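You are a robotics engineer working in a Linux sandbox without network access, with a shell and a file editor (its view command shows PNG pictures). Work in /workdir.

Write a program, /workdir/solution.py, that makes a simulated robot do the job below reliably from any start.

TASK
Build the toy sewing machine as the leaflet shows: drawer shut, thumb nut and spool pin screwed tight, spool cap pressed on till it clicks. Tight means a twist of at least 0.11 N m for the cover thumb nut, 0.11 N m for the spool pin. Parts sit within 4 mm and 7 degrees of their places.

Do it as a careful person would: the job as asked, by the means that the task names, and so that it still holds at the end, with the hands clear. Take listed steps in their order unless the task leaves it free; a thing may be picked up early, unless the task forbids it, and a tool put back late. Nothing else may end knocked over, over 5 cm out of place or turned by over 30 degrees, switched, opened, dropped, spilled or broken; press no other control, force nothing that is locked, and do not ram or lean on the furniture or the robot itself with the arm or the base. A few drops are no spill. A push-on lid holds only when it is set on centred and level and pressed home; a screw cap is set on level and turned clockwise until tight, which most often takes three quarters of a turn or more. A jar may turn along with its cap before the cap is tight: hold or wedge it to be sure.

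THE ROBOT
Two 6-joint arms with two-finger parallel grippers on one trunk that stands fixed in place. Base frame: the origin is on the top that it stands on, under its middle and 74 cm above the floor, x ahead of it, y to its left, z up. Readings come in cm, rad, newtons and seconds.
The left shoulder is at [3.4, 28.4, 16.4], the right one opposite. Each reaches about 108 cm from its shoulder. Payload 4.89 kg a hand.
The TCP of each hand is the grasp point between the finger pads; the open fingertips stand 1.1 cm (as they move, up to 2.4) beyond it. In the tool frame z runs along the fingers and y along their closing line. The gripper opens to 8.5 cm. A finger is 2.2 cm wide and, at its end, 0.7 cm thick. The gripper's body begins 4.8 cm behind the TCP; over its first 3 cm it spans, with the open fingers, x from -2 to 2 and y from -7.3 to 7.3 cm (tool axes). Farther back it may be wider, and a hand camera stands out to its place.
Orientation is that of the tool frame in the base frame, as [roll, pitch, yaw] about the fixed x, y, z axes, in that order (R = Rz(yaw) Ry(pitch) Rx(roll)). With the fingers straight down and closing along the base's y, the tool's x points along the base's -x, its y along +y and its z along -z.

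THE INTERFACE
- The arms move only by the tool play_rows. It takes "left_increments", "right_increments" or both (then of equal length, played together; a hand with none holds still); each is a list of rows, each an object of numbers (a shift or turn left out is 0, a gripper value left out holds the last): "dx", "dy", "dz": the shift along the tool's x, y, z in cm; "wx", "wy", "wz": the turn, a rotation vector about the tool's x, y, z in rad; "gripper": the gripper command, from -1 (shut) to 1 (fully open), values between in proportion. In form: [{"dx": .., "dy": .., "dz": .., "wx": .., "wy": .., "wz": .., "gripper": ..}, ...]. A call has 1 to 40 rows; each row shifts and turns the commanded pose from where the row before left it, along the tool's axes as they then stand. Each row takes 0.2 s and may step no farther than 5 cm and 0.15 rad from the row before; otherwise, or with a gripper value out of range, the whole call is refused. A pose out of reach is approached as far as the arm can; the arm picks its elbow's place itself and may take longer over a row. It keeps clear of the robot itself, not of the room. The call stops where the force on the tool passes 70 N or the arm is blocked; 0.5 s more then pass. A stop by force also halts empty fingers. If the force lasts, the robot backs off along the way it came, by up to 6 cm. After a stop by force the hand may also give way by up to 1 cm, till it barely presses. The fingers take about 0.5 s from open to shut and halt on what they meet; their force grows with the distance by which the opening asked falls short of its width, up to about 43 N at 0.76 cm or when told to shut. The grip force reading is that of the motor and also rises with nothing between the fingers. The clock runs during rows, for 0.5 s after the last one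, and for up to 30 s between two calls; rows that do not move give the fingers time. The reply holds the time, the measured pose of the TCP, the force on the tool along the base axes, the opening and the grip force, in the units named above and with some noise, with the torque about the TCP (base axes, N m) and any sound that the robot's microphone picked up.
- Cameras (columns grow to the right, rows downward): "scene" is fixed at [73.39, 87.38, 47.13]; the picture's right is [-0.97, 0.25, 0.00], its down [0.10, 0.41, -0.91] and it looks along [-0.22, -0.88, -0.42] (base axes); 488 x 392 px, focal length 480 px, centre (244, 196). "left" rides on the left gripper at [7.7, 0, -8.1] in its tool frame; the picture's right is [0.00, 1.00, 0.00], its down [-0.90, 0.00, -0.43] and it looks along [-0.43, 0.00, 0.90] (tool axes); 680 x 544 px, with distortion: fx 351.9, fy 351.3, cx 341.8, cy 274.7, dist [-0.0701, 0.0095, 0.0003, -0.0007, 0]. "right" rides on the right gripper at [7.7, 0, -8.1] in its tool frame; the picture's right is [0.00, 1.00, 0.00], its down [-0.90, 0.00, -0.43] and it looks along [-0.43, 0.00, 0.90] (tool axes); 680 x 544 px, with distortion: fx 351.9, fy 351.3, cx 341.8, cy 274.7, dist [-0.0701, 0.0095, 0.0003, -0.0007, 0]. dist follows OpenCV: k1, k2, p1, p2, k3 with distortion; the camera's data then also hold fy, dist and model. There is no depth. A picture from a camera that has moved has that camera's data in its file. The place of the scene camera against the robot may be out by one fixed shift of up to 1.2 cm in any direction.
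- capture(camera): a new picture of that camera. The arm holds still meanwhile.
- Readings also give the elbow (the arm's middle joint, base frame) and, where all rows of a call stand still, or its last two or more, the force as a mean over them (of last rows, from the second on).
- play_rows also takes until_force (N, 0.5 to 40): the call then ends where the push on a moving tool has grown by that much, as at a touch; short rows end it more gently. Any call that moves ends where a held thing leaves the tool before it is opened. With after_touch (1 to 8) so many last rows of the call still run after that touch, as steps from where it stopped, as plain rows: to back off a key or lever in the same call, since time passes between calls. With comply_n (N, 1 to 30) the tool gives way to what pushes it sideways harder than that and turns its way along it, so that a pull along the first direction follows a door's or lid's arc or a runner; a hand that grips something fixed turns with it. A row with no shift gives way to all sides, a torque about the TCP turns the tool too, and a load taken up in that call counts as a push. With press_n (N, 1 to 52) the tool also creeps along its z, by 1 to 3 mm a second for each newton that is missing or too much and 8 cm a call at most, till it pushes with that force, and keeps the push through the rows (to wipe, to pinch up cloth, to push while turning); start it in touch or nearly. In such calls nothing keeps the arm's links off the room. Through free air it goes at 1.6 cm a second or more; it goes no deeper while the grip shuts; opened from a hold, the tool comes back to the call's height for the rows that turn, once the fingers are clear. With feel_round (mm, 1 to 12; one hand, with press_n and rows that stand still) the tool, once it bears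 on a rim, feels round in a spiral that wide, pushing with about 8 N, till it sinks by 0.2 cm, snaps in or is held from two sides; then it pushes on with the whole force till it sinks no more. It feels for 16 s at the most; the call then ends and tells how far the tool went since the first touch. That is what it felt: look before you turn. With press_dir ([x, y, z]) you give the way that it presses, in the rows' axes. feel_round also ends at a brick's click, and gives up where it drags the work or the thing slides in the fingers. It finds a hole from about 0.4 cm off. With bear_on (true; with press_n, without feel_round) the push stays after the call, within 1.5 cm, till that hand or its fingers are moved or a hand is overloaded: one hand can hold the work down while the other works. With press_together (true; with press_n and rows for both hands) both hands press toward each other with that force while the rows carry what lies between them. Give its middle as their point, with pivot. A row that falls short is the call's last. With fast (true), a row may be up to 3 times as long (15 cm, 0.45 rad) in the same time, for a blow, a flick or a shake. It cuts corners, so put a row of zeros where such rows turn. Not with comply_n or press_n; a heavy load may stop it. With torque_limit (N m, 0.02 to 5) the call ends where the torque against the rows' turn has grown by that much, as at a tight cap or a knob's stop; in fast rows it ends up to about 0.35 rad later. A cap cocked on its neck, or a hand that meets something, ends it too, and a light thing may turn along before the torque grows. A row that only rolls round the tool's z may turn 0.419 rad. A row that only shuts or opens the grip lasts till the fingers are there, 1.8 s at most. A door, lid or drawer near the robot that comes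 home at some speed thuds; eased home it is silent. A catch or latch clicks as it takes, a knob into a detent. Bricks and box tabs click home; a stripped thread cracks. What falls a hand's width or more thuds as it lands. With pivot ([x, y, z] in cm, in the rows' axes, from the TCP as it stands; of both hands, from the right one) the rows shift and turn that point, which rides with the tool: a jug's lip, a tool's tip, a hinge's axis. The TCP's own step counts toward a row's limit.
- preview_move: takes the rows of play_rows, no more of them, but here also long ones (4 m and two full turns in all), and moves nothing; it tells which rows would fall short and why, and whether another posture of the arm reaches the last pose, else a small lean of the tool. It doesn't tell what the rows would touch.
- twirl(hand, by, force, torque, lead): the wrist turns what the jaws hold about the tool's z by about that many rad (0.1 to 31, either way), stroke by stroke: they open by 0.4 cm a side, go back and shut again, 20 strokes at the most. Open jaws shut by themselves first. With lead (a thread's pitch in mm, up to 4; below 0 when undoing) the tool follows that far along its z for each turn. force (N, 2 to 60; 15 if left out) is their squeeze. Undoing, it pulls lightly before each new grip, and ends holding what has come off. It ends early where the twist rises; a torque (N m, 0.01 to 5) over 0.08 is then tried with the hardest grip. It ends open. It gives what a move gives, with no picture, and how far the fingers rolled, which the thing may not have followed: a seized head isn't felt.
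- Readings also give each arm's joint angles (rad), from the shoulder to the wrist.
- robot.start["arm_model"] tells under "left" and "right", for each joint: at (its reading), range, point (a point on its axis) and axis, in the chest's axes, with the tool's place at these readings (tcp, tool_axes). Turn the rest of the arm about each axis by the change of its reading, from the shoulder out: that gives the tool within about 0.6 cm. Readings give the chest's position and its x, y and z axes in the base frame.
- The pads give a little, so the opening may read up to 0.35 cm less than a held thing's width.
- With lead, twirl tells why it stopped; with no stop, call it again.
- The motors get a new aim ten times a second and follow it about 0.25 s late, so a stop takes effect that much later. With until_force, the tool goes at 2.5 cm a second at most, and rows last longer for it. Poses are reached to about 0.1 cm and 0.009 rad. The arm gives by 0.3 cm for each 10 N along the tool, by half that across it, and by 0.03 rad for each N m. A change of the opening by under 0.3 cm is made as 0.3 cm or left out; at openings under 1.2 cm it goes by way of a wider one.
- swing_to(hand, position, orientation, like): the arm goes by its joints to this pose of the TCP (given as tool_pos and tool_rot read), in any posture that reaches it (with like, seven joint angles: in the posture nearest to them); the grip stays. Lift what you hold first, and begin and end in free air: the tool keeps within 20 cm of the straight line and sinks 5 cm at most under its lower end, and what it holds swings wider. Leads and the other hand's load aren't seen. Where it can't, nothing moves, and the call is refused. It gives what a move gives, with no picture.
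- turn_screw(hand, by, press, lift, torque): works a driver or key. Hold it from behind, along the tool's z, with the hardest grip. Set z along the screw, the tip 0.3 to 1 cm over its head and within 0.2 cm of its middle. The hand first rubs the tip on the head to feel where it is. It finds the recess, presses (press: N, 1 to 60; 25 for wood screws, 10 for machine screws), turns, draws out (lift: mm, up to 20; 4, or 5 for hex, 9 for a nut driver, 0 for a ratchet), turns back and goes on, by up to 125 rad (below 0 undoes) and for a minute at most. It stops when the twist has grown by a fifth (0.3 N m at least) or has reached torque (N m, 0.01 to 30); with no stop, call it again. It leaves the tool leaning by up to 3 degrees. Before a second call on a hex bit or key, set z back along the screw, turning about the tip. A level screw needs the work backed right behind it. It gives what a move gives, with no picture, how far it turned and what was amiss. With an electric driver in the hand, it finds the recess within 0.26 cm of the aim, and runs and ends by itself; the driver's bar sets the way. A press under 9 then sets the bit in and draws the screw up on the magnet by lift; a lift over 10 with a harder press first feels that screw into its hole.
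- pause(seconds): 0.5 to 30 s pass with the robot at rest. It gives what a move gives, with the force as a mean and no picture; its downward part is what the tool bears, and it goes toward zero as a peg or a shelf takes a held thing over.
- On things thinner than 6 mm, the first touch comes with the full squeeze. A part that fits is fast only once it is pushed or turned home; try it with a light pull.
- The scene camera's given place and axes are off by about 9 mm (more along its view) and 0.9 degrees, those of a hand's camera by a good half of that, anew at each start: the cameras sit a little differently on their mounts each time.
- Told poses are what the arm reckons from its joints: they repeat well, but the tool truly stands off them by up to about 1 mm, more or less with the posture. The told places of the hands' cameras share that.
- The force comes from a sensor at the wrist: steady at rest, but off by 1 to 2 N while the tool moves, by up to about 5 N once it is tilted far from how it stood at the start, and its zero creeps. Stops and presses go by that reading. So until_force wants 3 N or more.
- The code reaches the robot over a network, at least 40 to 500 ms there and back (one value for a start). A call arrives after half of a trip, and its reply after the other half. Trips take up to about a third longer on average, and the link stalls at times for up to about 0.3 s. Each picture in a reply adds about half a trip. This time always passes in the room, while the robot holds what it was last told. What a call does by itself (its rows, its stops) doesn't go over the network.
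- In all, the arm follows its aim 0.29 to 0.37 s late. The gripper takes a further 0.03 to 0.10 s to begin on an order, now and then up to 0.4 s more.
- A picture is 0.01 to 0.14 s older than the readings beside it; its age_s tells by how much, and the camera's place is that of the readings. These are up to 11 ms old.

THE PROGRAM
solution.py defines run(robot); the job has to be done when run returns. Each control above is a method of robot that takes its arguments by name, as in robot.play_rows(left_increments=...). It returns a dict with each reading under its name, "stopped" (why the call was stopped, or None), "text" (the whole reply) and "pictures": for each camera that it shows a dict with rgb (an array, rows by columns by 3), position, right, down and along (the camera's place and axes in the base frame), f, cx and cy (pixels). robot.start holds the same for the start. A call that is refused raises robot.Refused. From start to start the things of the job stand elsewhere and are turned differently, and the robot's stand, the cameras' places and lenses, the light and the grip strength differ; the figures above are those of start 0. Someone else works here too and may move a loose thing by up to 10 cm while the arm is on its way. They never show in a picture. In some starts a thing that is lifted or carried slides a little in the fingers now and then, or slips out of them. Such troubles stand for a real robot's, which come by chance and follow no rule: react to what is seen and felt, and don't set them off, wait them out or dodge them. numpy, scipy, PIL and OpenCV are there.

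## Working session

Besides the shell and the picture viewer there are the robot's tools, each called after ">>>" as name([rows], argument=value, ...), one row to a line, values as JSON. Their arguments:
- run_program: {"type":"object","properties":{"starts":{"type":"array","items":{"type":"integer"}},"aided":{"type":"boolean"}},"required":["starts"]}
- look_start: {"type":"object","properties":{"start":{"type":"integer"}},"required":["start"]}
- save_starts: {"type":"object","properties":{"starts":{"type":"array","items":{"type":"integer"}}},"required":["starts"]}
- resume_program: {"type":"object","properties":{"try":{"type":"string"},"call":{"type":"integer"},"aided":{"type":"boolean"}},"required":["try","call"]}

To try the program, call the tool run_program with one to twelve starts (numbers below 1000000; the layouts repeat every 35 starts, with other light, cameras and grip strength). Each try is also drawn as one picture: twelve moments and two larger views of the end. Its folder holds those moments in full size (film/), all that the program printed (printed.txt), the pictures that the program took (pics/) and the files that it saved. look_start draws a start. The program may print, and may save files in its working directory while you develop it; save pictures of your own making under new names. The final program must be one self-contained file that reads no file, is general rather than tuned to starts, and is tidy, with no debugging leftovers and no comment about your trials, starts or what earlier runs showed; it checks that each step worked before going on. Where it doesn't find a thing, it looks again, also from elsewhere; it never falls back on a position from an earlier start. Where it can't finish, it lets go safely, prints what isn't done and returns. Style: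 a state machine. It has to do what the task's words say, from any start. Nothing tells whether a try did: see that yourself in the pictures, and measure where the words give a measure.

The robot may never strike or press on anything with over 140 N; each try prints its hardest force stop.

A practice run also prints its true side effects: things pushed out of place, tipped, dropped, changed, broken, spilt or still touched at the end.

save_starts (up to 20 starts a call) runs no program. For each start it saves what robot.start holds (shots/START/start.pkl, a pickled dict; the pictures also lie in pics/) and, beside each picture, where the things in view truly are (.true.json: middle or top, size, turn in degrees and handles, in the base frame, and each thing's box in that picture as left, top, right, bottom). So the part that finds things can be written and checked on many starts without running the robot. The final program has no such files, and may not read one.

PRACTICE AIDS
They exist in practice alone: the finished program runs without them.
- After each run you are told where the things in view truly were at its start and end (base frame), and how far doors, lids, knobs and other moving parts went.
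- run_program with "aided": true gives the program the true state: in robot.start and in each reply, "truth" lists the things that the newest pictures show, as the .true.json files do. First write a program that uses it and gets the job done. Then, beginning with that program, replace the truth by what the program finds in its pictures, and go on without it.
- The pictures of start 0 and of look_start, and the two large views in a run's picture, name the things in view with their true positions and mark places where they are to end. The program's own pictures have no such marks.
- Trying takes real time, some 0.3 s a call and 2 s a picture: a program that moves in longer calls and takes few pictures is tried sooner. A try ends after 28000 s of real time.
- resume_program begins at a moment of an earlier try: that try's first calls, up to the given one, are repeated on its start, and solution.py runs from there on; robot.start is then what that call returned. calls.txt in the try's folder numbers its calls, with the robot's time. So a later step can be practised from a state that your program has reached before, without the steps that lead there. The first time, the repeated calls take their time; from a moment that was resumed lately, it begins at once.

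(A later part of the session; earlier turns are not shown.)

```bash
cd /workdir && sed -n 835,1000p solution.py; sed -n 420,556p solution.py
```

```text
    return np.array([(8.3, 0, -9.4, 3), (5, 0, -11, 2), (-4.2, 0, -10, 3.1), *sides])


class Arm:
    """Joint angles and the room that an arm takes, for its elbow-up posture."""

    RADII = np.repeat([6.1, 5.2, 6.3, 4.6, 4.4, 4.2, 4.2], [1, 10, 3, 10, 4, 4, 5])
    SHUNNED = 2.8   # how much farther the robot keeps itself from an upper arm

    def __init__(self, model, chest):
        self.side = np.sign(model['point'][0][1])
        self.mirror = np.array([1, self.side, 1])
        points = (np.array(model['point']) + chest) * self.mirror
        across = np.array([np.sin(model['at'][0]), np.cos(model['at'][0]), 0])
        self.foot = points[0]
        self.offsets = (points[[1, 3, 5]] - self.foot) @ across
        self.upper = norm(np.cross(points[3] - points[1], across))
        self.fore = norm(points[4] - points[3])
        reach = (np.array(model['tcp']) + chest) * self.mirror - points[5]
        self.hand = abs(reach @ (model['axis'][6] * self.mirror))
        self.wrist = np.sqrt(reach @ reach - self.hand ** 2)
        self.limits = np.array(model['range'])[[0, 1, 3, 4, 5, 6]] + [0.06, -0.06]
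        self.limits[2, 0] = 0.35
        self.limits[3] = -0.2, 3.1
        self.limits[4] = 0.3, np.pi - 0.3

    def posture(self, tools):
        """For tool poses: joint angles, centres of the arm's balls, and how far the joints are from their limits."""
        x, z = tools[:, :3, 0] * self.mirror, tools[:, :3, 2] * self.mirror
        flange = tools[:, :3, 3] * self.mirror - self.hand * z - self.foot
        away = np.hypot(flange[:, 0], flange[:, 1])
        pan = np.arcsin(np.clip(self.offsets[2] / away, -1, 1)) - np.arctan2(flange[:, 1], flange[:, 0])
        out, across = np.c_[np.cos(pan), -np.sin(pan), 0 * pan], np.c_[np.sin(pan), np.cos(pan), 0 * pan]
        link = unit(np.cross(z, across))
        wrist = flange - self.wrist * link
        far, high = dot(wrist, out), wrist[:, 2]
        cosine = (far ** 2 + high ** 2 - self.upper ** 2 - self.fore ** 2) / (2 * self.upper * self.fore)
        bend = np.arccos(np.clip(cosine, -1, 1))
        lean = np.arctan2(far, high) - np.arctan2(self.fore * np.sin(bend), self.upper + self.fore * np.cos(bend))
        joints = np.c_[pan, lean, bend, lean + bend + np.arctan2(link[:, 2], dot(link, out)),
                       np.arccos(np.clip(-dot(z, across), -1, 1)),
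                       np.arctan2(dot(np.cross(link, x), z), -dot(link, x))]
        elbow = self.upper * (out * np.sin(lean)[:, None] + EZ * np.cos(lean)[:, None])
        inner, outer, last = (across * offset for offset in self.offsets)
        links = [(1.15 * inner, inner, 1), (inner, inner + elbow, 10), (1.1 * inner + elbow, outer + elbow, 3),
                 (outer + elbow, wrist - last + outer, 10), (wrist - 1.1 * last, wrist, 4),
                 (wrist - 2 * link, flange, 4), (flange - 2 * z, flange + 10 * z, 5)]
        balls = np.concatenate([np.linspace(a, b, n, axis=1) for a, b, n in links], 1)
        slack = np.minimum(joints - self.limits[:, 0], self.limits[:, 1] - joints).min(1)
        return joints, (balls + self.foot) * self.mirror, np.minimum(slack, away / 16 - 1)

    def between(self, start, end, step=4.5):
        """Tool poses, a row apart, that lead from start to end inside the wrist's range."""
        ends = np.array([start, end])
        joints = self.posture(ends)[0]
        leans = rotvec([swing(-EZ, tool[:3, 2]) for tool in ends])
        level = rot(-leans) @ ends[:, :3, :3] @ DOWN
        yaws = np.arctan2(level[:, 1, 0], level[:, 0, 0])
        yaws += 2 * np.pi * np.round((self.side * (joints[:, 5] - joints[:, 0]) - yaws) / (2 * np.pi))
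        count = 1 + int(norm(end[:3, 3] - start[:3, 3]) / step)
        while True:
            place, lean, yaw = (np.linspace(*a, count + 1) for a in (ends[:, :3, 3], leans, yaws[:, None] * EZ))
            axes = rot(lean) @ rot(yaw) @ DOWN
            if norm(rotvec(inv(axes[:-1]) @ axes[1:])).max() < min(0.14, 0.1 * step):
                return pose(place, axes)[1:]
            count += 1


class Rig:
    """The robot's controls, in terms of poses and openings."""

    def __init__(self, robot):
        self.robot, self.reading = robot, robot.start
        self.arms = {h: Arm(robot.start['arm_model'][h], robot.start['chest position']) for h in HANDS}
        self.mounts = {h: np.zeros(6) for h in HANDS}
        self.greys = {h: np.ones(3, np.float32) for h in HANDS}
        self.aims = {h: self.tool(h) for h in HANDS}

    def tool(self, hand):
        turn = Rotation.from_euler('xyz', self.reading[f'{hand}_tool_rot'])
        return pose(self.reading[f'{hand}_tool_pos'], turn.as_matrix())

    def gap(self, hand):
        return min(max(self.reading[f'{hand}_finger_gap'], 0), OPEN)

    def clicked(self):
        return any(sound in str(self.reading.get('heard')) for sound in ('snap', 'click'))

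    def body(self, hand):
        return Body(hand_shape(self.gap(hand)), self.tool(hand))

    def call(self, control, **arguments):
        self.reading = getattr(self.robot, control)(**arguments)
        return self.reading['stopped']

    def follow(self, hand, tools, still=0, gap=None, **options):
        """Lead a hand through tool poses.  Gives why it stopped, or None."""
        tools = np.array([self.aims[hand], *tools])
        rows = [dict(zip(('dx', 'dy', 'dz', 'wx', 'wy', 'wz'), map(float, [*s[:3, 3], *rotvec(s[:3, :3])])))
                for s in inv(tools[:-1]) @ tools[1:]] + [{} for _ in range(still)]
        if gap is not None:
            rows[0]['gripper'] = float(np.clip(2 * gap / OPEN - 1, -1, 1))
        for first in range(0, len(rows), 40):
            if self.call('play_rows', **{f'{hand}_increments': rows[first:first + 40]}, **options):
                break
        self.reckon(hand, tools[-1])
        return self.reading['stopped']

    def reckon(self, hand, meant):
        """Keep track of the commanded pose, round which the measured one scatters."""
        miss = twist_between(meant, self.tool(hand))
        strayed = self.reading['stopped'] or norm(miss * np.repeat([1, 15], 3)) > 0.2
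        self.aims[hand] = nudged(meant, miss * (1 if strayed else 0.25))

    def press(self, hand, way, force, rows, **options):
        """Creep along a direction until the hand pushes with a force."""
        way = list(map(float, way @ self.aims[hand][:3, :3]))
        return self.follow(hand, [], still=rows, press_n=force, press_dir=way, **options)

    def grip(self, hand, gap):
        self.follow(hand, [], still=3, gap=gap)

    def twist(self, hand, angle):
        """Roll the tool a little.  Gives the twist against that, as the wrist reads it."""
        self.follow(hand, [self.aims[hand] @ pose(axes=rot(angle * EZ))])
        return -self.tool(hand)[:3, 2] @ self.reading[f'{hand}_moment']

    def tighten(self, hand, enough):
        """Grip hard, turn on slowly until the twist is enough, and ease off.  Gives the most felt twice running."""
        idle, twists = self.twist(hand, 0), np.zeros(2)
        self.grip(hand, 0)
        for _ in range(56):
            twists = np.r_[twists, self.twist(hand, 0.02) - idle]
            stalled = np.count_nonzero(twists > 0.75 * enough) > 14
            if stalled or twists[-2:].min() > enough:
                break
        left = twists[-1]
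        for _ in range(4):
            if left > 0.09:
                left = self.twist(hand, -0.01) - idle
        return np.minimum(twists[1:], twists[:-1]).max()

    def look(self, hand):
        picture = self.robot.capture(camera=hand)['pictures'][hand]
        return View(picture, self.mounts[hand], self.greys[hand], [self.body(h) for h in HANDS])


# -------------------------------------------------------------------- colours

def likeness(tints, paint):
    """How well tints go with a paint, 0 to 1."""
    pale, deep, scatter = (np.float32(v) for v in TINTS[paint])
    way = deep - pale
    miss = tints - pale - np.clip((tints - pale) @ way / (way @ way), 0, 1)[..., None] * way
    return np.exp(-0.5 * dot(miss, miss) / scatter ** 2)


def shades(rgb):
    """Tint and log brightness."""
    logs = np.log(rgb + np.float32(10))
    return np.stack([logs[..., 0] - logs[..., 1], logs[..., 1] - logs[..., 2], logs.mean(-1)], -1)


class Colours:
    """What differs from the mat and the table in a view, at half its size."""

SPINS = pose(axes=rot(np.arange(24)[:, None] * np.pi / 12 * EZ))
FORWARD = np.array([EY, EZ, EX]).T


@dataclass
class Pinch:
    """A way to hold a part, with points given midway between the pads."""
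    axis: np.ndarray            # the closing line
    width: float
    lo: tuple                   # corners of the patch on which the pads may bear
    hi: tuple
    aims: tuple = ()            # where to hold it, the best first; by default in the middle
    cost: float = 0.0


def waist(width, low, high, *heights, cost=0.0):
    return Pinch(EX, width, (0, 0, low), (0, 0, high), [(0, 0, z) for z in heights], cost)


def end_to_end(length, radius):
    half = 0.7 * radius
    return Pinch(EZ, length, (-half, -half, length / 2), (half, half, length / 2), cost=2)


@dataclass(eq=False)
class Part:
    """A part of the kit and its place in the machine."""
    name: str
    seat: np.ndarray            # its pose on the base
    depth: float                # how far it slides from the first touch to its seat
    paint: str                  # the paint to look for
    heart: np.ndarray           # the middle of its thickest portion
    girth: float                # about half the width of that portion
    pinches: list
    host: str = 'base'          # what guides it to its seat
    way: tuple = (0, 0, 1)      # the side of the base from which it comes
    finish: str = None          # what is left to do once it is on: shut, screw or click
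    short: float = 0.0          # how far short of its seat it is let go
    sinks: float = 0.0          # how far it may be left to sink by itself, if the fingers have no room lower down
    round: bool = True          # whether it is alike all round its z
    twins: tuple = ()           # turns about its middle that change nothing
    home: np.ndarray = None     # its pose in its holder on the mat

    def __post_init__(self):
        self.shape, self.heart = SHAPES[self.name], np.array(self.heart, float)
        self.twins = pose(self.heart, [np.eye(3), *self.twins]) @ pose(-self.heart)
        self.plugged = np.isclose(self.shape.lo[2], -self.depth)
        turned = pose(self.heart, SQUARE_TURNS) @ pose(-self.heart)
        overlap = (self.shape.distance(put(turned, self.shape.skin[::5])) < 0.55).mean(1)
        self.lookalikes = self.distinct(turned[overlap > 0.7], 24)

    def apart(self, one, others):
        """How far poses of the part lie from one, and by what angle."""
        rel = (inv(one) @ others)[..., None, :, :] @ self.twins
        cosine = rel[..., 2, 2] if self.round else (np.trace(rel, axis1=-2, axis2=-1) - 2) / 2
        centre = self.shape.centre[None]
        return norm(put(rel, centre) - centre)[..., 0, 0], np.arccos(np.clip(cosine.max(-1), -1, 1))

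    def variants(self, frame):
        """The poses that are as good as this one."""
        if not self.round:
            return frame @ self.twins
        level = pose(axes=rot(EZ * np.arctan2(-frame[2, 0], frame[2, 1])))
        return ((frame @ level @ self.twins)[:, None] @ SPINS).reshape(-1, 4, 4)

    def nearest(self, frame, like):
        """The pose as good as frame that is turned least from another."""
        twins = frame @ self.twins
        if self.round:
            twins = np.array([pose(t[:3, 3], swing(like[:3, 2], t[:3, 2]) @ like[:3, :3]) for t in twins])
        return twins[np.argmax(np.trace(inv(like) @ twins, axis1=1, axis2=2))]

    def distinct(self, poses, count):
        """The first few poses that differ from each other."""
        kept = []
        while len(poses) and len(kept) < count:
            kept.append(poses[0])
            shift, angle = self.apart(poses[0], poses)
            poses = poses[shift + angle * self.shape.reach > 0.6]
        return np.array(kept)


BAR_PINCHES = [waist(1.4, 0.1, 1.4), waist(0.58, -8.3, 0, -2, -4.5, -7, cost=2)]
PARTS = {part.name: part for part in (
    Part('bobbin', pose((0, -7, 2)), 1.1, 'any', (0, 0, 0.6), 1.0, [waist(2.04, 0, 1.2), end_to_end(1.2, 1)],
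         twins=[HALF_TURN_X]),
    Part('drawer', pose((5.87, 0.5, 0.57), FORWARD), 6.0, 'brown', (0, 1, -2.9), 2.4,
         [Pinch(EX, 1.4, (0, 1, 0.65), (0, 1, 1.55), [(0, 1, 1.45)], cost=1),
          Pinch(EX, 4.9, (0, 0, -5.85), (0, 2, 0), [(0, 1, -1.3), (0, 1, -2.9), (0, 1, -4.6)]),
          Pinch(EY, 2.0, (-2.45, 1, -5.85), (2.45, 1, 0), [(x, 1, -0.8) for x in (-1.4, 1.4)], cost=3)],
         way=EX, finish='shut', short=3.0, round=False),
    Part('plate', pose((0, -7, 3.4)), 0.8, 'steel', (0, 0, 0.45), 2.6,
         [Pinch(EX, 4.8, (0, -3.8, 0), (0, 3.8, 0.9), [(0, y, 0.45) for y in (0, -2, 2)]),
          Pinch(EY, 7.6, (-2.4, 0, 0), (2.4, 0, 0.9), cost=1),
          Pinch(EZ, 0.9, (-2.4, -3.8, 0.45), (2.4, 3.8, 0.45), [(1.2, 2, 0.45)], cost=3)],
         round=False, twins=[HALF_TURN_X, HALF_TURN_Y, HALF_TURN_Z], home=pose((10.5, -20, 1.7))),
    Part('pincushion', pose((-4.1, 0.5, 3.4)), 1.0, 'red', (0, 0, 1.7), 1.5, [waist(3.25, 0.1, 1.6)]),
    Part('thimble', pose((4.3, 0.5, 3.4)), 1.5, 'brass', (0, 0, 1.1), 1.0,
         [waist(1.88, 0, 1.75, 1.1), end_to_end(2.2, 0.4)]),
    Part('pillar', pose((0, 7, 3.4)), 12.2, 'pink', (0, 0, 3.5), 2.4,
         [Pinch(EX, 4.2, (0, -2.5, 0), (0, 2.5, 7), [(0, -0.5, 5.7), (0, 0, 3.5), (0, 0, 1.3)]),
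          Pinch(EY, 5.0, (-2.1, 0, 0), (2.1, 0, 7), [(-0.5, 0, 5.7), (0, 0, 3.5), (0, 0, 1.3)])], round=False),
    Part('knob', pose((2.1, 7, 7.2), FORWARD), 1.5, 'cream', (0, 0, 0.6), 1.1, [waist(2.8, 0.05, 1.1, 0.9)],
         host='pillar', way=EX, home=pose((8.45, 31.5, 4), FORWARD)),
    Part('arm', pose((0, 0, 10.4)), 5.2, 'pink', (0, 0, 1.0), 3.0,
         [Pinch(EX, 4.2, (0, -9.7, 0), (0, 9.5, 2.6), [(0, y, 1.3) for y in (0.5, -2, 3, -6.5, 7.5)]),
          Pinch(EZ, 2.6, (-2.1, 1, 1.3), (2.1, 9.5, 1.3), [(0, 7, 1.3)], cost=3)],
         round=False, home=pose((-10.5, -25.5, 3))),
    Part('shaft', pose((0.8, 9.75, 12.2), swing(EZ, EY)), 1.5, 'red', (0, 0, 0.7), 1.8,
         [waist(5.6, 0.1, 1.3), Pinch(EZ, 1.4, (-1, 0.8, 0.7), (1, 2.6, 0.7), [(0, 2.1, 0.7)], cost=0.5),
          waist(0.8, -6.5, -0.5, -3)],
         host='arm', home=pose((3, -19.25, 4.1), swing(EZ, EY))),
    Part('cover', pose((0, 2.5, 13)), 2.6, 'cream', (0, 0, 0.7), 2.6,
         [Pinch(EX, 4.2, (0, -7, 0), (0, 7, 1.4), [(0, y, 0.7) for y in (0.25, -2.3, 2.8, -5, 5.3)]),
          Pinch(EZ, 1.4, (-2.1, -7, 0.7), (2.1, 7, 0.7), [(0, y, 0.7) for y in (-5, 5)], cost=3)],
         host='arm', round=False, home=pose((-3.5, -28, 1))),
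    Part('nut', pose((-1, -0.5, 14.4)), 1.2, 'brass', (0, 0, 0.7), 1.1, [waist(2.44, 0.05, 1.35), end_to_end(1.4, 1.1)],
         host='arm', finish='screw', short=0.62, twins=[HALF_TURN_X]),
    Part('pin', pose((-1, 6, 14.4)), 1.2, 'brown', (0, 0, 1.05), 1.2,
         [waist(2.46, 0, 2.08), waist(0.58, 2.1, 6.6, 3.6, 5.5, cost=1.5)], finish='screw', short=0.7),
    Part('needle bar', pose((0.7, -8.2, 14.4)), 8.4, 'blue', (0, 0, 0.75), 0.7, BAR_PINCHES,
         host='arm', sinks=1.8, home=pose((-10, 27.4, 9.4))),
    Part('presser bar', pose((-0.7, -5.9, 14.4)), 9.8, 'yellow', (0, 0, 0.75), 0.7, BAR_PINCHES,
         host='arm', sinks=1.8, home=pose((-10, 32.6, 10.8))),
    Part('spool', pose((-1, 6, 16.5)), 5.3, 'red', (0, 0, 2.2), 1.6,
         [waist(3.0, 0, 4.4, 3.2, 2.2), end_to_end(4.4, 1.4)], host='pin', twins=[HALF_TURN_X]),
    Part('cap', pose((-1, 6, 21.1)), 0.7, 'cream', (0, 0, 0.7), 0.9, [waist(1.8, 0, 1.15), end_to_end(1.42, 0.6)],
         host='pin', finish='click', short=0.15))}


# ------------------------------------------------------------ fitting by edges

# How far a fit may shift a thing along the room's axes and turn it about them.
FREE = (1, 1, 1, 0.4, 0.4, 0.4)
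LEVEL = (1, 1, 0.01, 1e-4, 1e-4, 0.1)
LOOSE = (0.2, 0.2, 0.1, 0.03, 0.03, 0.03)
GUIDED = (0.05, 0.05, 0.05, 0.005, 0.005, 0.005)
```

```bash
cd /workdir && tail -75 runs/045_start24/calls.txt
```

```text
663 2072.9 s capture
664 2076.6 s play_rows
665 2080.9 s play_rows
666 2081.2 s capture
667 2084.1 s play_rows
668 2086.0 s play_rows
669 2087.7 s play_rows
670 2089.7 s play_rows
671 2096.9 s play_rows
672 2097.2 s capture
673 2101.7 s play_rows
674 2102.0 s capture
675 2110.9 s play_rows
676 2111.2 s capture
677 2111.6 s capture
678 2121.8 s play_rows
679 2123.4 s play_rows
680 2125.3 s play_rows
681 2128.6 s play_rows
682 2129.9 s play_rows
683 2140.4 s play_rows
684 2142.1 s play_rows
685 2143.8 s play_rows
686 2145.9 s play_rows
687 2148.5 s play_rows
688 2148.8 s capture
689 2152.5 s play_rows
690 2152.8 s capture
691 2156.7 s play_rows
692 2156.9 s capture
693 2162.9 s play_rows
694 2163.2 s capture
695 2167.9 s play_rows
696 2168.2 s capture
697 2173.8 s play_rows
698 2174.1 s capture
699 2176.9 s play_rows
700 2178.8 s play_rows
701 2180.5 s play_rows
702 2182.6 s play_rows
703 2191.0 s play_rows
704 2191.3 s capture
705 2198.3 s play_rows
706 2198.6 s capture
707 2200.7 s play_rows
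708 2201.0 s capture
709 2201.4 s capture
710 2205.2 s play_rows
711 2207.1 s play_rows
712 2210.2 s play_rows
713 2211.6 s play_rows
714 2214.9 s play_rows
715 2217.0 s play_rows
716 2219.1 s play_rows
717 2220.9 s play_rows
718 2223.2 s play_rows
719 2229.6 s play_rows
720 2232.2 s play_rows
721 2235.5 s play_rows
722 2238.8 s play_rows
723 2241.9 s play_rows
724 2244.4 s play_rows
725 2244.7 s capture
726 2247.2 s play_rows
727 2247.5 s capture
728 2253.8 s play_rows
729 2254.1 s capture
730 2257.8 s play_rows
731 2258.1 s capture
732 2263.3 s play_rows
733 2263.6 s capture
734 2268.2 s play_rows
735 2268.5 s capture
736 2273.6 s play_rows
737 2276.9 s play_rows
```

```bash
cd /workdir && cat > solution.py <<'EOF'
def run(robot):
    s = robot.start
    print('heard:', s.get('heard'), '| stopped:', s.get('stopped'))
    print(s.get('text'))
EOF
```

```text
(no output)
```

>>> resume_program(try="045_start24", call=712)

```text
start 24: the program ran to its end; ended at 2210 s after 0 calls; force stops 0; side effects: toy cap is still touched; picture: runs/047_start24/film.png
truly, at the start (base frame, cm): toy drawer middle [60.2, -27.6, 2.0], turned 35.0 degrees; toy bobbin middle [60.2, 19.2, 1.6], turned 125.0 degrees; toy needle plate middle [59.5, -15.0, 2.2], turned 90.0 degrees; toy thimble middle [56.1, 32.4, 2.1], turned -46.0 degrees; toy pincushion middle [59.9, 46.1, 1.6], turned 0.0 degrees; toy pillar middle [34.7, 21.7, 4.9], turned -87.0 degrees; tension knob middle [57.4, 36.5, 4.0], turned 90.0 degrees; toy arm middle [38.5, -20.6, 4.6], turned 90.0 degrees; handwheel shaft middle [52.0, -19.9, 4.1], turned 90.0 degrees; top cover middle [45.5, -23.0, 1.7], turned 90.0 degrees; needle bar middle [39.0, 32.4, 6.0], turned 90.0 degrees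; presser bar middle [39.0, 37.6, 6.7], turned 90.0 degrees; toy spool middle [44.0, 22.1, 3.2], turned 15.0 degrees; cover thumb nut middle [34.8, 38.8, 1.7], turned 148.0 degrees; spool pin middle [41.2, 28.9, 2.2], turned -105.0 degrees; spool cap middle [56.6, 12.5, 1.7], turned -124.0 degrees
truly, at the end (base frame, cm): toy drawer middle [48.7, 5.9, 2.6], turned 92.0 degrees; toy bobbin middle [45.2, -1.8, 3.6], turned 110.0 degrees; toy needle plate middle [45.2, -1.8, 4.9], turned -89.0 degrees; toy thimble middle [49.3, 5.8, 5.5], turned -138.0 degrees; toy pincushion middle [40.9, 5.6, 5.9], turned -74.0 degrees; toy pillar middle [44.8, 12.2, 8.3], turned 92.0 degrees; tension knob middle [46.9, 12.3, 8.2], turned 91.0 degrees; toy arm middle [45.0, 5.1, 12.9], turned 92.0 degrees; handwheel shaft middle [45.7, 9.4, 13.2], turned 91.0 degrees; top cover middle [45.0, 7.8, 14.7], turned 92.0 degrees; needle bar middle [45.9, -2.9, 11.8], turned 74.0 degrees; presser bar middle [44.5, -0.7, 11.1], turned 70.0 degrees; toy spool middle [43.9, 11.2, 19.8], turned -35.0 degrees; cover thumb nut middle [44.1, 4.7, 16.1], turned 22.0 degrees; spool pin middle [43.8, 11.2, 19.1], turned -131.0 degrees; spool cap middle [43.8, 11.1, 23.4], turned -72.0 degrees
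heard: None | stopped: None
time: 2210.2
left_tool_pos: [43.78, 11.15, 25.4]
left_tool_rot: [3.14, 0.033, -3.112]
left_wrist_force: [-0.1, 1.1, 4.0]
left_mean force: [-0.47, 0.77, 3.74]
left_moment: [0.04, -0.17, 0.03]
left_finger_gap: 1.76
left_grasp_force: 36.0
left_joint angles: [0.415, -0.04, 0.0, 1.857, 1.847, 1.587, 0.443]
left_elbow: [4.11, 42.11, 58.89]
right_tool_pos: [55.83, 7.56, 29.55]
right_tool_rot: [-3.046, 0.543, -0.209]
right_wrist_force: [0.3, 0.1, 1.4]
right_mean force: [0.19, 0.23, 1.18]
right_moment: [-0.01, -0.01, -0.03]
right_finger_gap: 0.0
right_grasp_force: 27.1
right_joint angles: [0.45, 0.677, 0.0, 0.78, 1.07, 1.168, -2.534]
right_elbow: [29.69, -29.81, 49.51]
left joints allow a turn about the tool's z of: [3.491, -2.618]
chest position: [0.0, -0.01, 16.4]
chest axes: [[1.0, 0.0, 0.0], [0.0, 1.0, 0.0], [0.0, 0.0, 1.0]]
```

```bash
cd /workdir && cat solution.py && md5sum dev/final_A.py
```

```text
def run(robot):
    s = robot.start
    print('heard:', s.get('heard'), '| stopped:', s.get('stopped'))
    print(s.get('text'))
df8add4ddbb9189cef3cd4243b65e5ec  dev/final_A.py
```

>>> resume_program(try="045_start24", call=713)

```text
start 24: the program ran to its end; ended at 2212 s after 0 calls; force stops 0; side effects: toy cap is still touched; picture: runs/048_start24/film.png
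truly, at the start (base frame, cm): toy drawer middle [60.2, -27.6, 2.0], turned 35.0 degrees; toy bobbin middle [60.2, 19.2, 1.6], turned 125.0 degrees; toy needle plate middle [59.5, -15.0, 2.2], turned 90.0 degrees; toy thimble middle [56.1, 32.4, 2.1], turned -46.0 degrees; toy pincushion middle [59.9, 46.1, 1.6], turned 0.0 degrees; toy pillar middle [34.7, 21.7, 4.9], turned -87.0 degrees; tension knob middle [57.4, 36.5, 4.0], turned 90.0 degrees; toy arm middle [38.5, -20.6, 4.6], turned 90.0 degrees; handwheel shaft middle [52.0, -19.9, 4.1], turned 90.0 degrees; top cover middle [45.5, -23.0, 1.7], turned 90.0 degrees; needle bar middle [39.0, 32.4, 6.0], turned 90.0 degrees; presser bar middle [39.0, 37.6, 6.7], turned 90.0 degrees; toy spool middle [44.0, 22.1, 3.2], turned 15.0 degrees; cover thumb nut middle [34.8, 38.8, 1.7], turned 148.0 degrees; spool pin middle [41.2, 28.9, 2.2], turned -105.0 degrees; spool cap middle [56.6, 12.5, 1.7], turned -124.0 degrees
truly, at the end (base frame, cm): toy drawer middle [48.7, 5.9, 2.6], turned 92.0 degrees; toy needle plate middle [45.2, -1.8, 4.9], turned -89.0 degrees; toy thimble middle [49.3, 5.8, 5.5], turned -138.0 degrees; toy pincushion middle [40.9, 5.6, 5.9], turned -74.0 degrees; toy pillar middle [44.8, 12.2, 8.3], turned 92.0 degrees; tension knob middle [46.9, 12.3, 8.2], turned 91.0 degrees; toy arm middle [45.0, 5.1, 12.9], turned 92.0 degrees; handwheel shaft middle [45.7, 9.4, 13.2], turned 91.0 degrees; top cover middle [45.0, 7.8, 14.7], turned 92.0 degrees; needle bar middle [45.9, -2.9, 11.8], turned 74.0 degrees; presser bar middle [44.5, -0.7, 11.1], turned 70.0 degrees; toy spool middle [43.9, 11.2, 19.8], turned -35.0 degrees; cover thumb nut middle [44.1, 4.7, 16.1], turned 22.0 degrees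; spool pin middle [43.8, 11.2, 19.1], turned -131.0 degrees; spool cap middle [43.8, 11.2, 23.4], turned -72.0 degrees; toy machine bed middle [45.0, 5.2, 8.8], turned 92.0 degrees
heard: None | stopped: stopped in row 3 (left hand): the force on the tool changed by as much as was asked; the commanded pose now lies on the row's line, as far along as the tool got
time: 2211.6
left_tool_pos: [43.74, 11.2, 25.39]
left_tool_rot: [-3.138, 0.042, -3.112]
left_wrist_force: [-0.3, 0.0, 1.7]
left_moment: [0.02, -0.18, 0.01]
left_finger_gap: 1.76
left_grasp_force: 35.8
left_joint angles: [0.414, -0.047, 0.0, 1.868, 1.859, 1.585, 0.443]
left_elbow: [3.89, 42.21, 58.91]
right_tool_pos: [55.84, 7.57, 29.54]
right_tool_rot: [-3.045, 0.543, -0.209]
right_wrist_force: [0.2, 0.3, 1.2]
right_moment: [-0.04, 0.0, -0.02]
right_finger_gap: 0.0
right_grasp_force: 27.2
right_joint angles: [0.45, 0.677, 0.0, 0.78, 1.07, 1.168, -2.534]
right_elbow: [29.69, -29.8, 49.49]
left joints allow a turn about the tool's z of: [3.491, -2.618]
chest position: [0.0, -0.01, 16.4]
chest axes: [[1.0, 0.0, 0.0], [0.0, 1.0, 0.0], [0.0, 0.0, 1.0]]
stopped in row 3 (left hand): the force on the tool changed by as much as was asked; the commanded pose now lies on the row's line, as far along as the tool got
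```

>>> resume_program(try="045_start24", call=722)

```text
start 24: the program ran to its end; ended at 2239 s after 0 calls; force stops 0; side effects: toy cap is still touched; picture: runs/049_start24/film.png
truly, at the start (base frame, cm): toy drawer middle [60.2, -27.6, 2.0], turned 35.0 degrees; toy bobbin middle [60.2, 19.2, 1.6], turned 125.0 degrees; toy needle plate middle [59.5, -15.0, 2.2], turned 90.0 degrees; toy thimble middle [56.1, 32.4, 2.1], turned -46.0 degrees; toy pincushion middle [59.9, 46.1, 1.6], turned 0.0 degrees; toy pillar middle [34.7, 21.7, 4.9], turned -87.0 degrees; tension knob middle [57.4, 36.5, 4.0], turned 90.0 degrees; toy arm middle [38.5, -20.6, 4.6], turned 90.0 degrees; handwheel shaft middle [52.0, -19.9, 4.1], turned 90.0 degrees; top cover middle [45.5, -23.0, 1.7], turned 90.0 degrees; needle bar middle [39.0, 32.4, 6.0], turned 90.0 degrees; presser bar middle [39.0, 37.6, 6.7], turned 90.0 degrees; toy spool middle [44.0, 22.1, 3.2], turned 15.0 degrees; cover thumb nut middle [34.8, 38.8, 1.7], turned 148.0 degrees; spool pin middle [41.2, 28.9, 2.2], turned -105.0 degrees; spool cap middle [56.6, 12.5, 1.7], turned -124.0 degrees
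truly, at the end (base frame, cm): toy drawer middle [48.7, 5.9, 2.6], turned 92.0 degrees; toy needle plate middle [45.2, -1.8, 4.9], turned -89.0 degrees; toy thimble middle [49.3, 5.8, 5.5], turned -138.0 degrees; toy pincushion middle [40.9, 5.6, 5.9], turned -74.0 degrees; toy pillar middle [44.8, 12.2, 8.3], turned 92.0 degrees; tension knob middle [46.9, 12.3, 8.2], turned 91.0 degrees; toy arm middle [45.0, 5.1, 12.9], turned 92.0 degrees; handwheel shaft middle [45.7, 9.4, 13.2], turned 91.0 degrees; top cover middle [45.0, 7.8, 14.7], turned 92.0 degrees; needle bar middle [45.9, -2.9, 11.8], turned 74.0 degrees; presser bar middle [44.5, -0.7, 11.1], turned 70.0 degrees; toy spool middle [43.9, 11.2, 19.8], turned -35.0 degrees; cover thumb nut middle [44.1, 4.7, 16.1], turned 22.0 degrees; spool pin middle [43.8, 11.2, 19.1], turned -131.0 degrees; spool cap middle [43.8, 11.2, 22.7], turned -73.0 degrees; toy machine bed middle [45.0, 5.2, 8.8], turned 92.0 degrees
heard: None | stopped: None
time: 2238.8
left_tool_pos: [45.18, 11.7, 25.62]
left_tool_rot: [-2.914, -0.445, 3.116]
left_wrist_force: [-2.5, 3.0, 52.6]
left_mean force: [-2.58, 2.93, 50.42]
left_moment: [-0.16, 0.24, 0.02]
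left_finger_gap: 0.0
left_grasp_force: 26.1
left_joint angles: [0.227, 0.147, 0.0, 1.623, 1.374, 1.262, 0.188]
left_elbow: [11.91, 39.91, 58.49]
right_tool_pos: [33.07, -54.98, 46.28]
right_tool_rot: [3.141, 0.002, 2.547]
right_wrist_force: [0.2, -0.2, 0.0]
right_mean force: [-0.06, -0.55, -0.12]
right_moment: [0.04, 0.08, -0.02]
right_finger_gap: 0.0
right_grasp_force: 27.1
right_joint angles: [-0.908, -0.461, 0.0, 1.611, 1.152, 1.573, -0.312]
right_elbow: [-5.11, -26.71, 54.51]
left joints allow a turn about the tool's z of: [3.142, -2.793]
chest position: [-0.01, -0.01, 16.4]
chest axes: [[1.0, 0.0, 0.0008], [0.0, 1.0, 0.0002], [-0.0008, -0.0002, 1.0]]
```

>>> resume_program(try="045_start24", call=714)

```text
start 24: the program ran to its end; ended at 2215 s after 0 calls; force stops 0; side effects: toy spool is still touched; toy cap is still touched; picture: runs/050_start24/film.png
truly, at the start (base frame, cm): toy drawer middle [60.2, -27.6, 2.0], turned 35.0 degrees; toy bobbin middle [60.2, 19.2, 1.6], turned 125.0 degrees; toy needle plate middle [59.5, -15.0, 2.2], turned 90.0 degrees; toy thimble middle [56.1, 32.4, 2.1], turned -46.0 degrees; toy pincushion middle [59.9, 46.1, 1.6], turned 0.0 degrees; toy pillar middle [34.7, 21.7, 4.9], turned -87.0 degrees; tension knob middle [57.4, 36.5, 4.0], turned 90.0 degrees; toy arm middle [38.5, -20.6, 4.6], turned 90.0 degrees; handwheel shaft middle [52.0, -19.9, 4.1], turned 90.0 degrees; top cover middle [45.5, -23.0, 1.7], turned 90.0 degrees; needle bar middle [39.0, 32.4, 6.0], turned 90.0 degrees; presser bar middle [39.0, 37.6, 6.7], turned 90.0 degrees; toy spool middle [44.0, 22.1, 3.2], turned 15.0 degrees; cover thumb nut middle [34.8, 38.8, 1.7], turned 148.0 degrees; spool pin middle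 [41.2, 28.9, 2.2], turned -105.0 degrees; spool cap middle [56.6, 12.5, 1.7], turned -124.0 degrees
truly, at the end (base frame, cm): toy drawer middle [48.7, 5.9, 2.6], turned 92.0 degrees; toy needle plate middle [45.2, -1.8, 4.9], turned -89.0 degrees; toy thimble middle [49.3, 5.8, 5.5], turned -138.0 degrees; toy pincushion middle [40.9, 5.6, 5.9], turned -74.0 degrees; toy pillar middle [44.8, 12.2, 8.3], turned 92.0 degrees; tension knob middle [46.9, 12.3, 8.2], turned 91.0 degrees; toy arm middle [45.0, 5.1, 12.9], turned 92.0 degrees; handwheel shaft middle [45.7, 9.4, 13.2], turned 91.0 degrees; top cover middle [45.0, 7.8, 14.7], turned 92.0 degrees; needle bar middle [45.9, -2.9, 11.8], turned 74.0 degrees; presser bar middle [44.5, -0.7, 11.1], turned 70.0 degrees; toy spool middle [43.8, 11.2, 19.8], turned -35.0 degrees; cover thumb nut middle [44.0, 4.7, 16.1], turned 22.0 degrees; spool pin middle [43.8, 11.2, 19.1], turned -131.0 degrees; spool cap middle [43.8, 11.2, 22.7], turned -72.0 degrees; toy machine bed middle [45.0, 5.2, 8.8], turned 92.0 degrees
heard: None | stopped: None
time: 2214.9
left_tool_pos: [43.82, 11.2, 24.37]
left_tool_rot: [-3.14, 0.044, -3.112]
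left_wrist_force: [0.1, 2.1, 23.9]
left_mean force: [-0.88, 1.75, 18.65]
left_moment: [0.16, 0.17, 0.01]
left_finger_gap: 1.76
left_grasp_force: 36.0
left_joint angles: [0.414, -0.04, 0.0, 1.888, 1.888, 1.588, 0.443]
left_elbow: [4.21, 42.01, 58.89]
right_tool_pos: [55.82, 7.56, 29.57]
right_tool_rot: [-3.046, 0.543, -0.209]
right_wrist_force: [0.1, 0.3, 1.0]
right_mean force: [0.17, 0.27, 1.19]
right_moment: [-0.03, 0.0, -0.02]
right_finger_gap: 0.0
right_grasp_force: 27.1
right_joint angles: [0.45, 0.677, 0.0, 0.78, 1.07, 1.168, -2.534]
right_elbow: [29.69, -29.81, 49.51]
left joints allow a turn about the tool's z of: [3.491, -2.618]
chest position: [0.0, -0.01, 16.4]
chest axes: [[1.0, 0.0, 0.0003], [0.0, 1.0, 0.0001], [-0.0003, -0.0001, 1.0]]
```

>>> resume_program(try="045_start24", call=715)

```text
start 24: the program ran to its end; ended at 2217 s after 0 calls; force stops 0; side effects: none; picture: runs/051_start24/film.png
truly, at the start (base frame, cm): toy drawer middle [60.2, -27.6, 2.0], turned 35.0 degrees; toy bobbin middle [60.2, 19.2, 1.6], turned 125.0 degrees; toy needle plate middle [59.5, -15.0, 2.2], turned 90.0 degrees; toy thimble middle [56.1, 32.4, 2.1], turned -46.0 degrees; toy pincushion middle [59.9, 46.1, 1.6], turned 0.0 degrees; toy pillar middle [34.7, 21.7, 4.9], turned -87.0 degrees; tension knob middle [57.4, 36.5, 4.0], turned 90.0 degrees; toy arm middle [38.5, -20.6, 4.6], turned 90.0 degrees; handwheel shaft middle [52.0, -19.9, 4.1], turned 90.0 degrees; top cover middle [45.5, -23.0, 1.7], turned 90.0 degrees; needle bar middle [39.0, 32.4, 6.0], turned 90.0 degrees; presser bar middle [39.0, 37.6, 6.7], turned 90.0 degrees; toy spool middle [44.0, 22.1, 3.2], turned 15.0 degrees; cover thumb nut middle [34.8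, 38.8, 1.7], turned 148.0 degrees; spool pin middle [41.2, 28.9, 2.2], turned -105.0 degrees; spool cap middle [56.6, 12.5, 1.7], turned -124.0 degrees
truly, at the end (base frame, cm): toy drawer middle [48.7, 5.9, 2.6], turned 92.0 degrees; toy needle plate middle [45.2, -1.8, 4.9], turned -89.0 degrees; toy thimble middle [49.3, 5.8, 5.5], turned -138.0 degrees; toy pincushion middle [40.9, 5.6, 5.9], turned -74.0 degrees; toy pillar middle [44.8, 12.2, 8.3], turned 92.0 degrees; tension knob middle [46.9, 12.3, 8.2], turned 91.0 degrees; toy arm middle [45.0, 5.1, 12.9], turned 92.0 degrees; handwheel shaft middle [45.7, 9.4, 13.2], turned 91.0 degrees; top cover middle [45.0, 7.8, 14.7], turned 92.0 degrees; needle bar middle [45.9, -2.9, 11.8], turned 74.0 degrees; presser bar middle [44.5, -0.7, 11.1], turned 70.0 degrees; toy spool middle [43.8, 11.2, 19.8], turned -35.0 degrees; cover thumb nut middle [44.1, 4.7, 16.1], turned 22.0 degrees; spool pin middle [43.8, 11.2, 19.1], turned -131.0 degrees; spool cap middle [43.8, 11.2, 22.7], turned -72.0 degrees; toy machine bed middle [45.0, 5.2, 8.8], turned 92.0 degrees
heard: snap | stopped: None
time: 2217.0
left_tool_pos: [43.8, 11.2, 24.38]
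left_tool_rot: [-3.14, 0.044, -3.112]
left_wrist_force: [-0.1, -0.2, 0.4]
left_mean force: [-0.09, 0.08, 1.01]
left_moment: [0.0, 0.03, 0.02]
left_finger_gap: 2.64
left_grasp_force: 0.0
left_joint angles: [0.415, -0.04, 0.0, 1.887, 1.887, 1.588, 0.443]
left_elbow: [4.21, 42.01, 58.89]
right_tool_pos: [55.83, 7.56, 29.55]
right_tool_rot: [-3.046, 0.543, -0.209]
right_wrist_force: [0.2, -0.1, 1.3]
right_mean force: [0.19, 0.24, 1.18]
right_moment: [0.02, 0.0, -0.05]
right_finger_gap: 0.0
right_grasp_force: 27.1
right_joint angles: [0.45, 0.677, 0.0, 0.78, 1.07, 1.168, -2.534]
right_elbow: [29.69, -29.81, 49.51]
left joints allow a turn about the tool's z of: [3.491, -2.618]
chest position: [0.0, -0.01, 16.4]
chest axes: [[1.0, 0.0, 0.0], [0.0, 1.0, 0.0], [0.0, 0.0, 1.0]]
heard: snap
```

```bash
cd /workdir && cp dev/final_A.py solution.py && cat dev/final.py && ls dev && grep -n "clicked" dev/*.py | grep -v final_A
```

```text
"""clean build"""
import glob,re,ast,sys,subprocess
s=''.join(open(f).read() for f in sorted(glob.glob('/workdir/dev/src/*.py')))
s=''.join(l for l in s.splitlines(True) if not re.match(r'\s*dbg(_state|_keep)?\(',l))
def sub(a,b):
    global s
    assert s.count(a)==1,a; s=s.replace(a,b)
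sub("def run(self, state=None):\n        state = state or self.survey","def run(self):\n        state = self.survey")
sub("""    def force(self, hand):
        return np.array(self.reading.get(f'{hand}_mean force', self.reading[f'{hand}_wrist_force']))

""","")
s=s.rstrip('\n')+'\n'
assert 'dbg' not in s
out=sys.argv[1] if len(sys.argv)>1 else '/workdir/solution.py'
open(out,'w').write(s)
tree=ast.parse(s)
for i,l in enumerate(s.splitlines(),1):
    if len(l)>120: print('long',i,len(l),l.strip()[:60])
words=re.findall(r'\w+',s)
from collections import Counter
C=Counter(words)
for n in ast.walk(tree):
    if isinstance(n,(ast.FunctionDef,ast.ClassDef)) and C[n.name]<2 and not n.name.startswith('__'): print('unused def',n.name)
    if isinstance(n,ast.Attribute) and isinstance(n.ctx,ast.Store) and C[n.attr]<2: print('unused attr',n.attr)
    if isinstance(n,ast.Name) and isinstance(n.ctx,ast.Store) and C[n.id]<2: print('unused name',n.id)
    if isinstance(n,ast.FunctionDef):
        st={x.id for x in ast.walk(n) if isinstance(x,ast.Name) and isinstance(x.ctx,ast.Store)}|{a.arg for a in n.args.args}
        ld={x.id for x in ast.walk(n) if isinstance(x,ast.Name) and isinstance(x.ctx,ast.Load)}
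        if st-ld-{'_','self'}: print('unused in',n.name,st-ld-{'_','self'})
print(len(s.splitlines()),'lines')
ba.py
close.py
dims.py
dump.py
ed.py
end.py
fake.py
final.py
final_A.py
fit9.py
lib.py
mk.sh
mont.py
nt.sh
ortho.py
resume.py
shim.py
src
src_039
t_bundle.py
t_col.py
t_dims.py
t_drop.py
t_find.py
t_label.py
t_plan.py
t_static.py
tab2.py
tr.py
why.py
why2.py
x_close.py
x_survey.py
xbase.py
```

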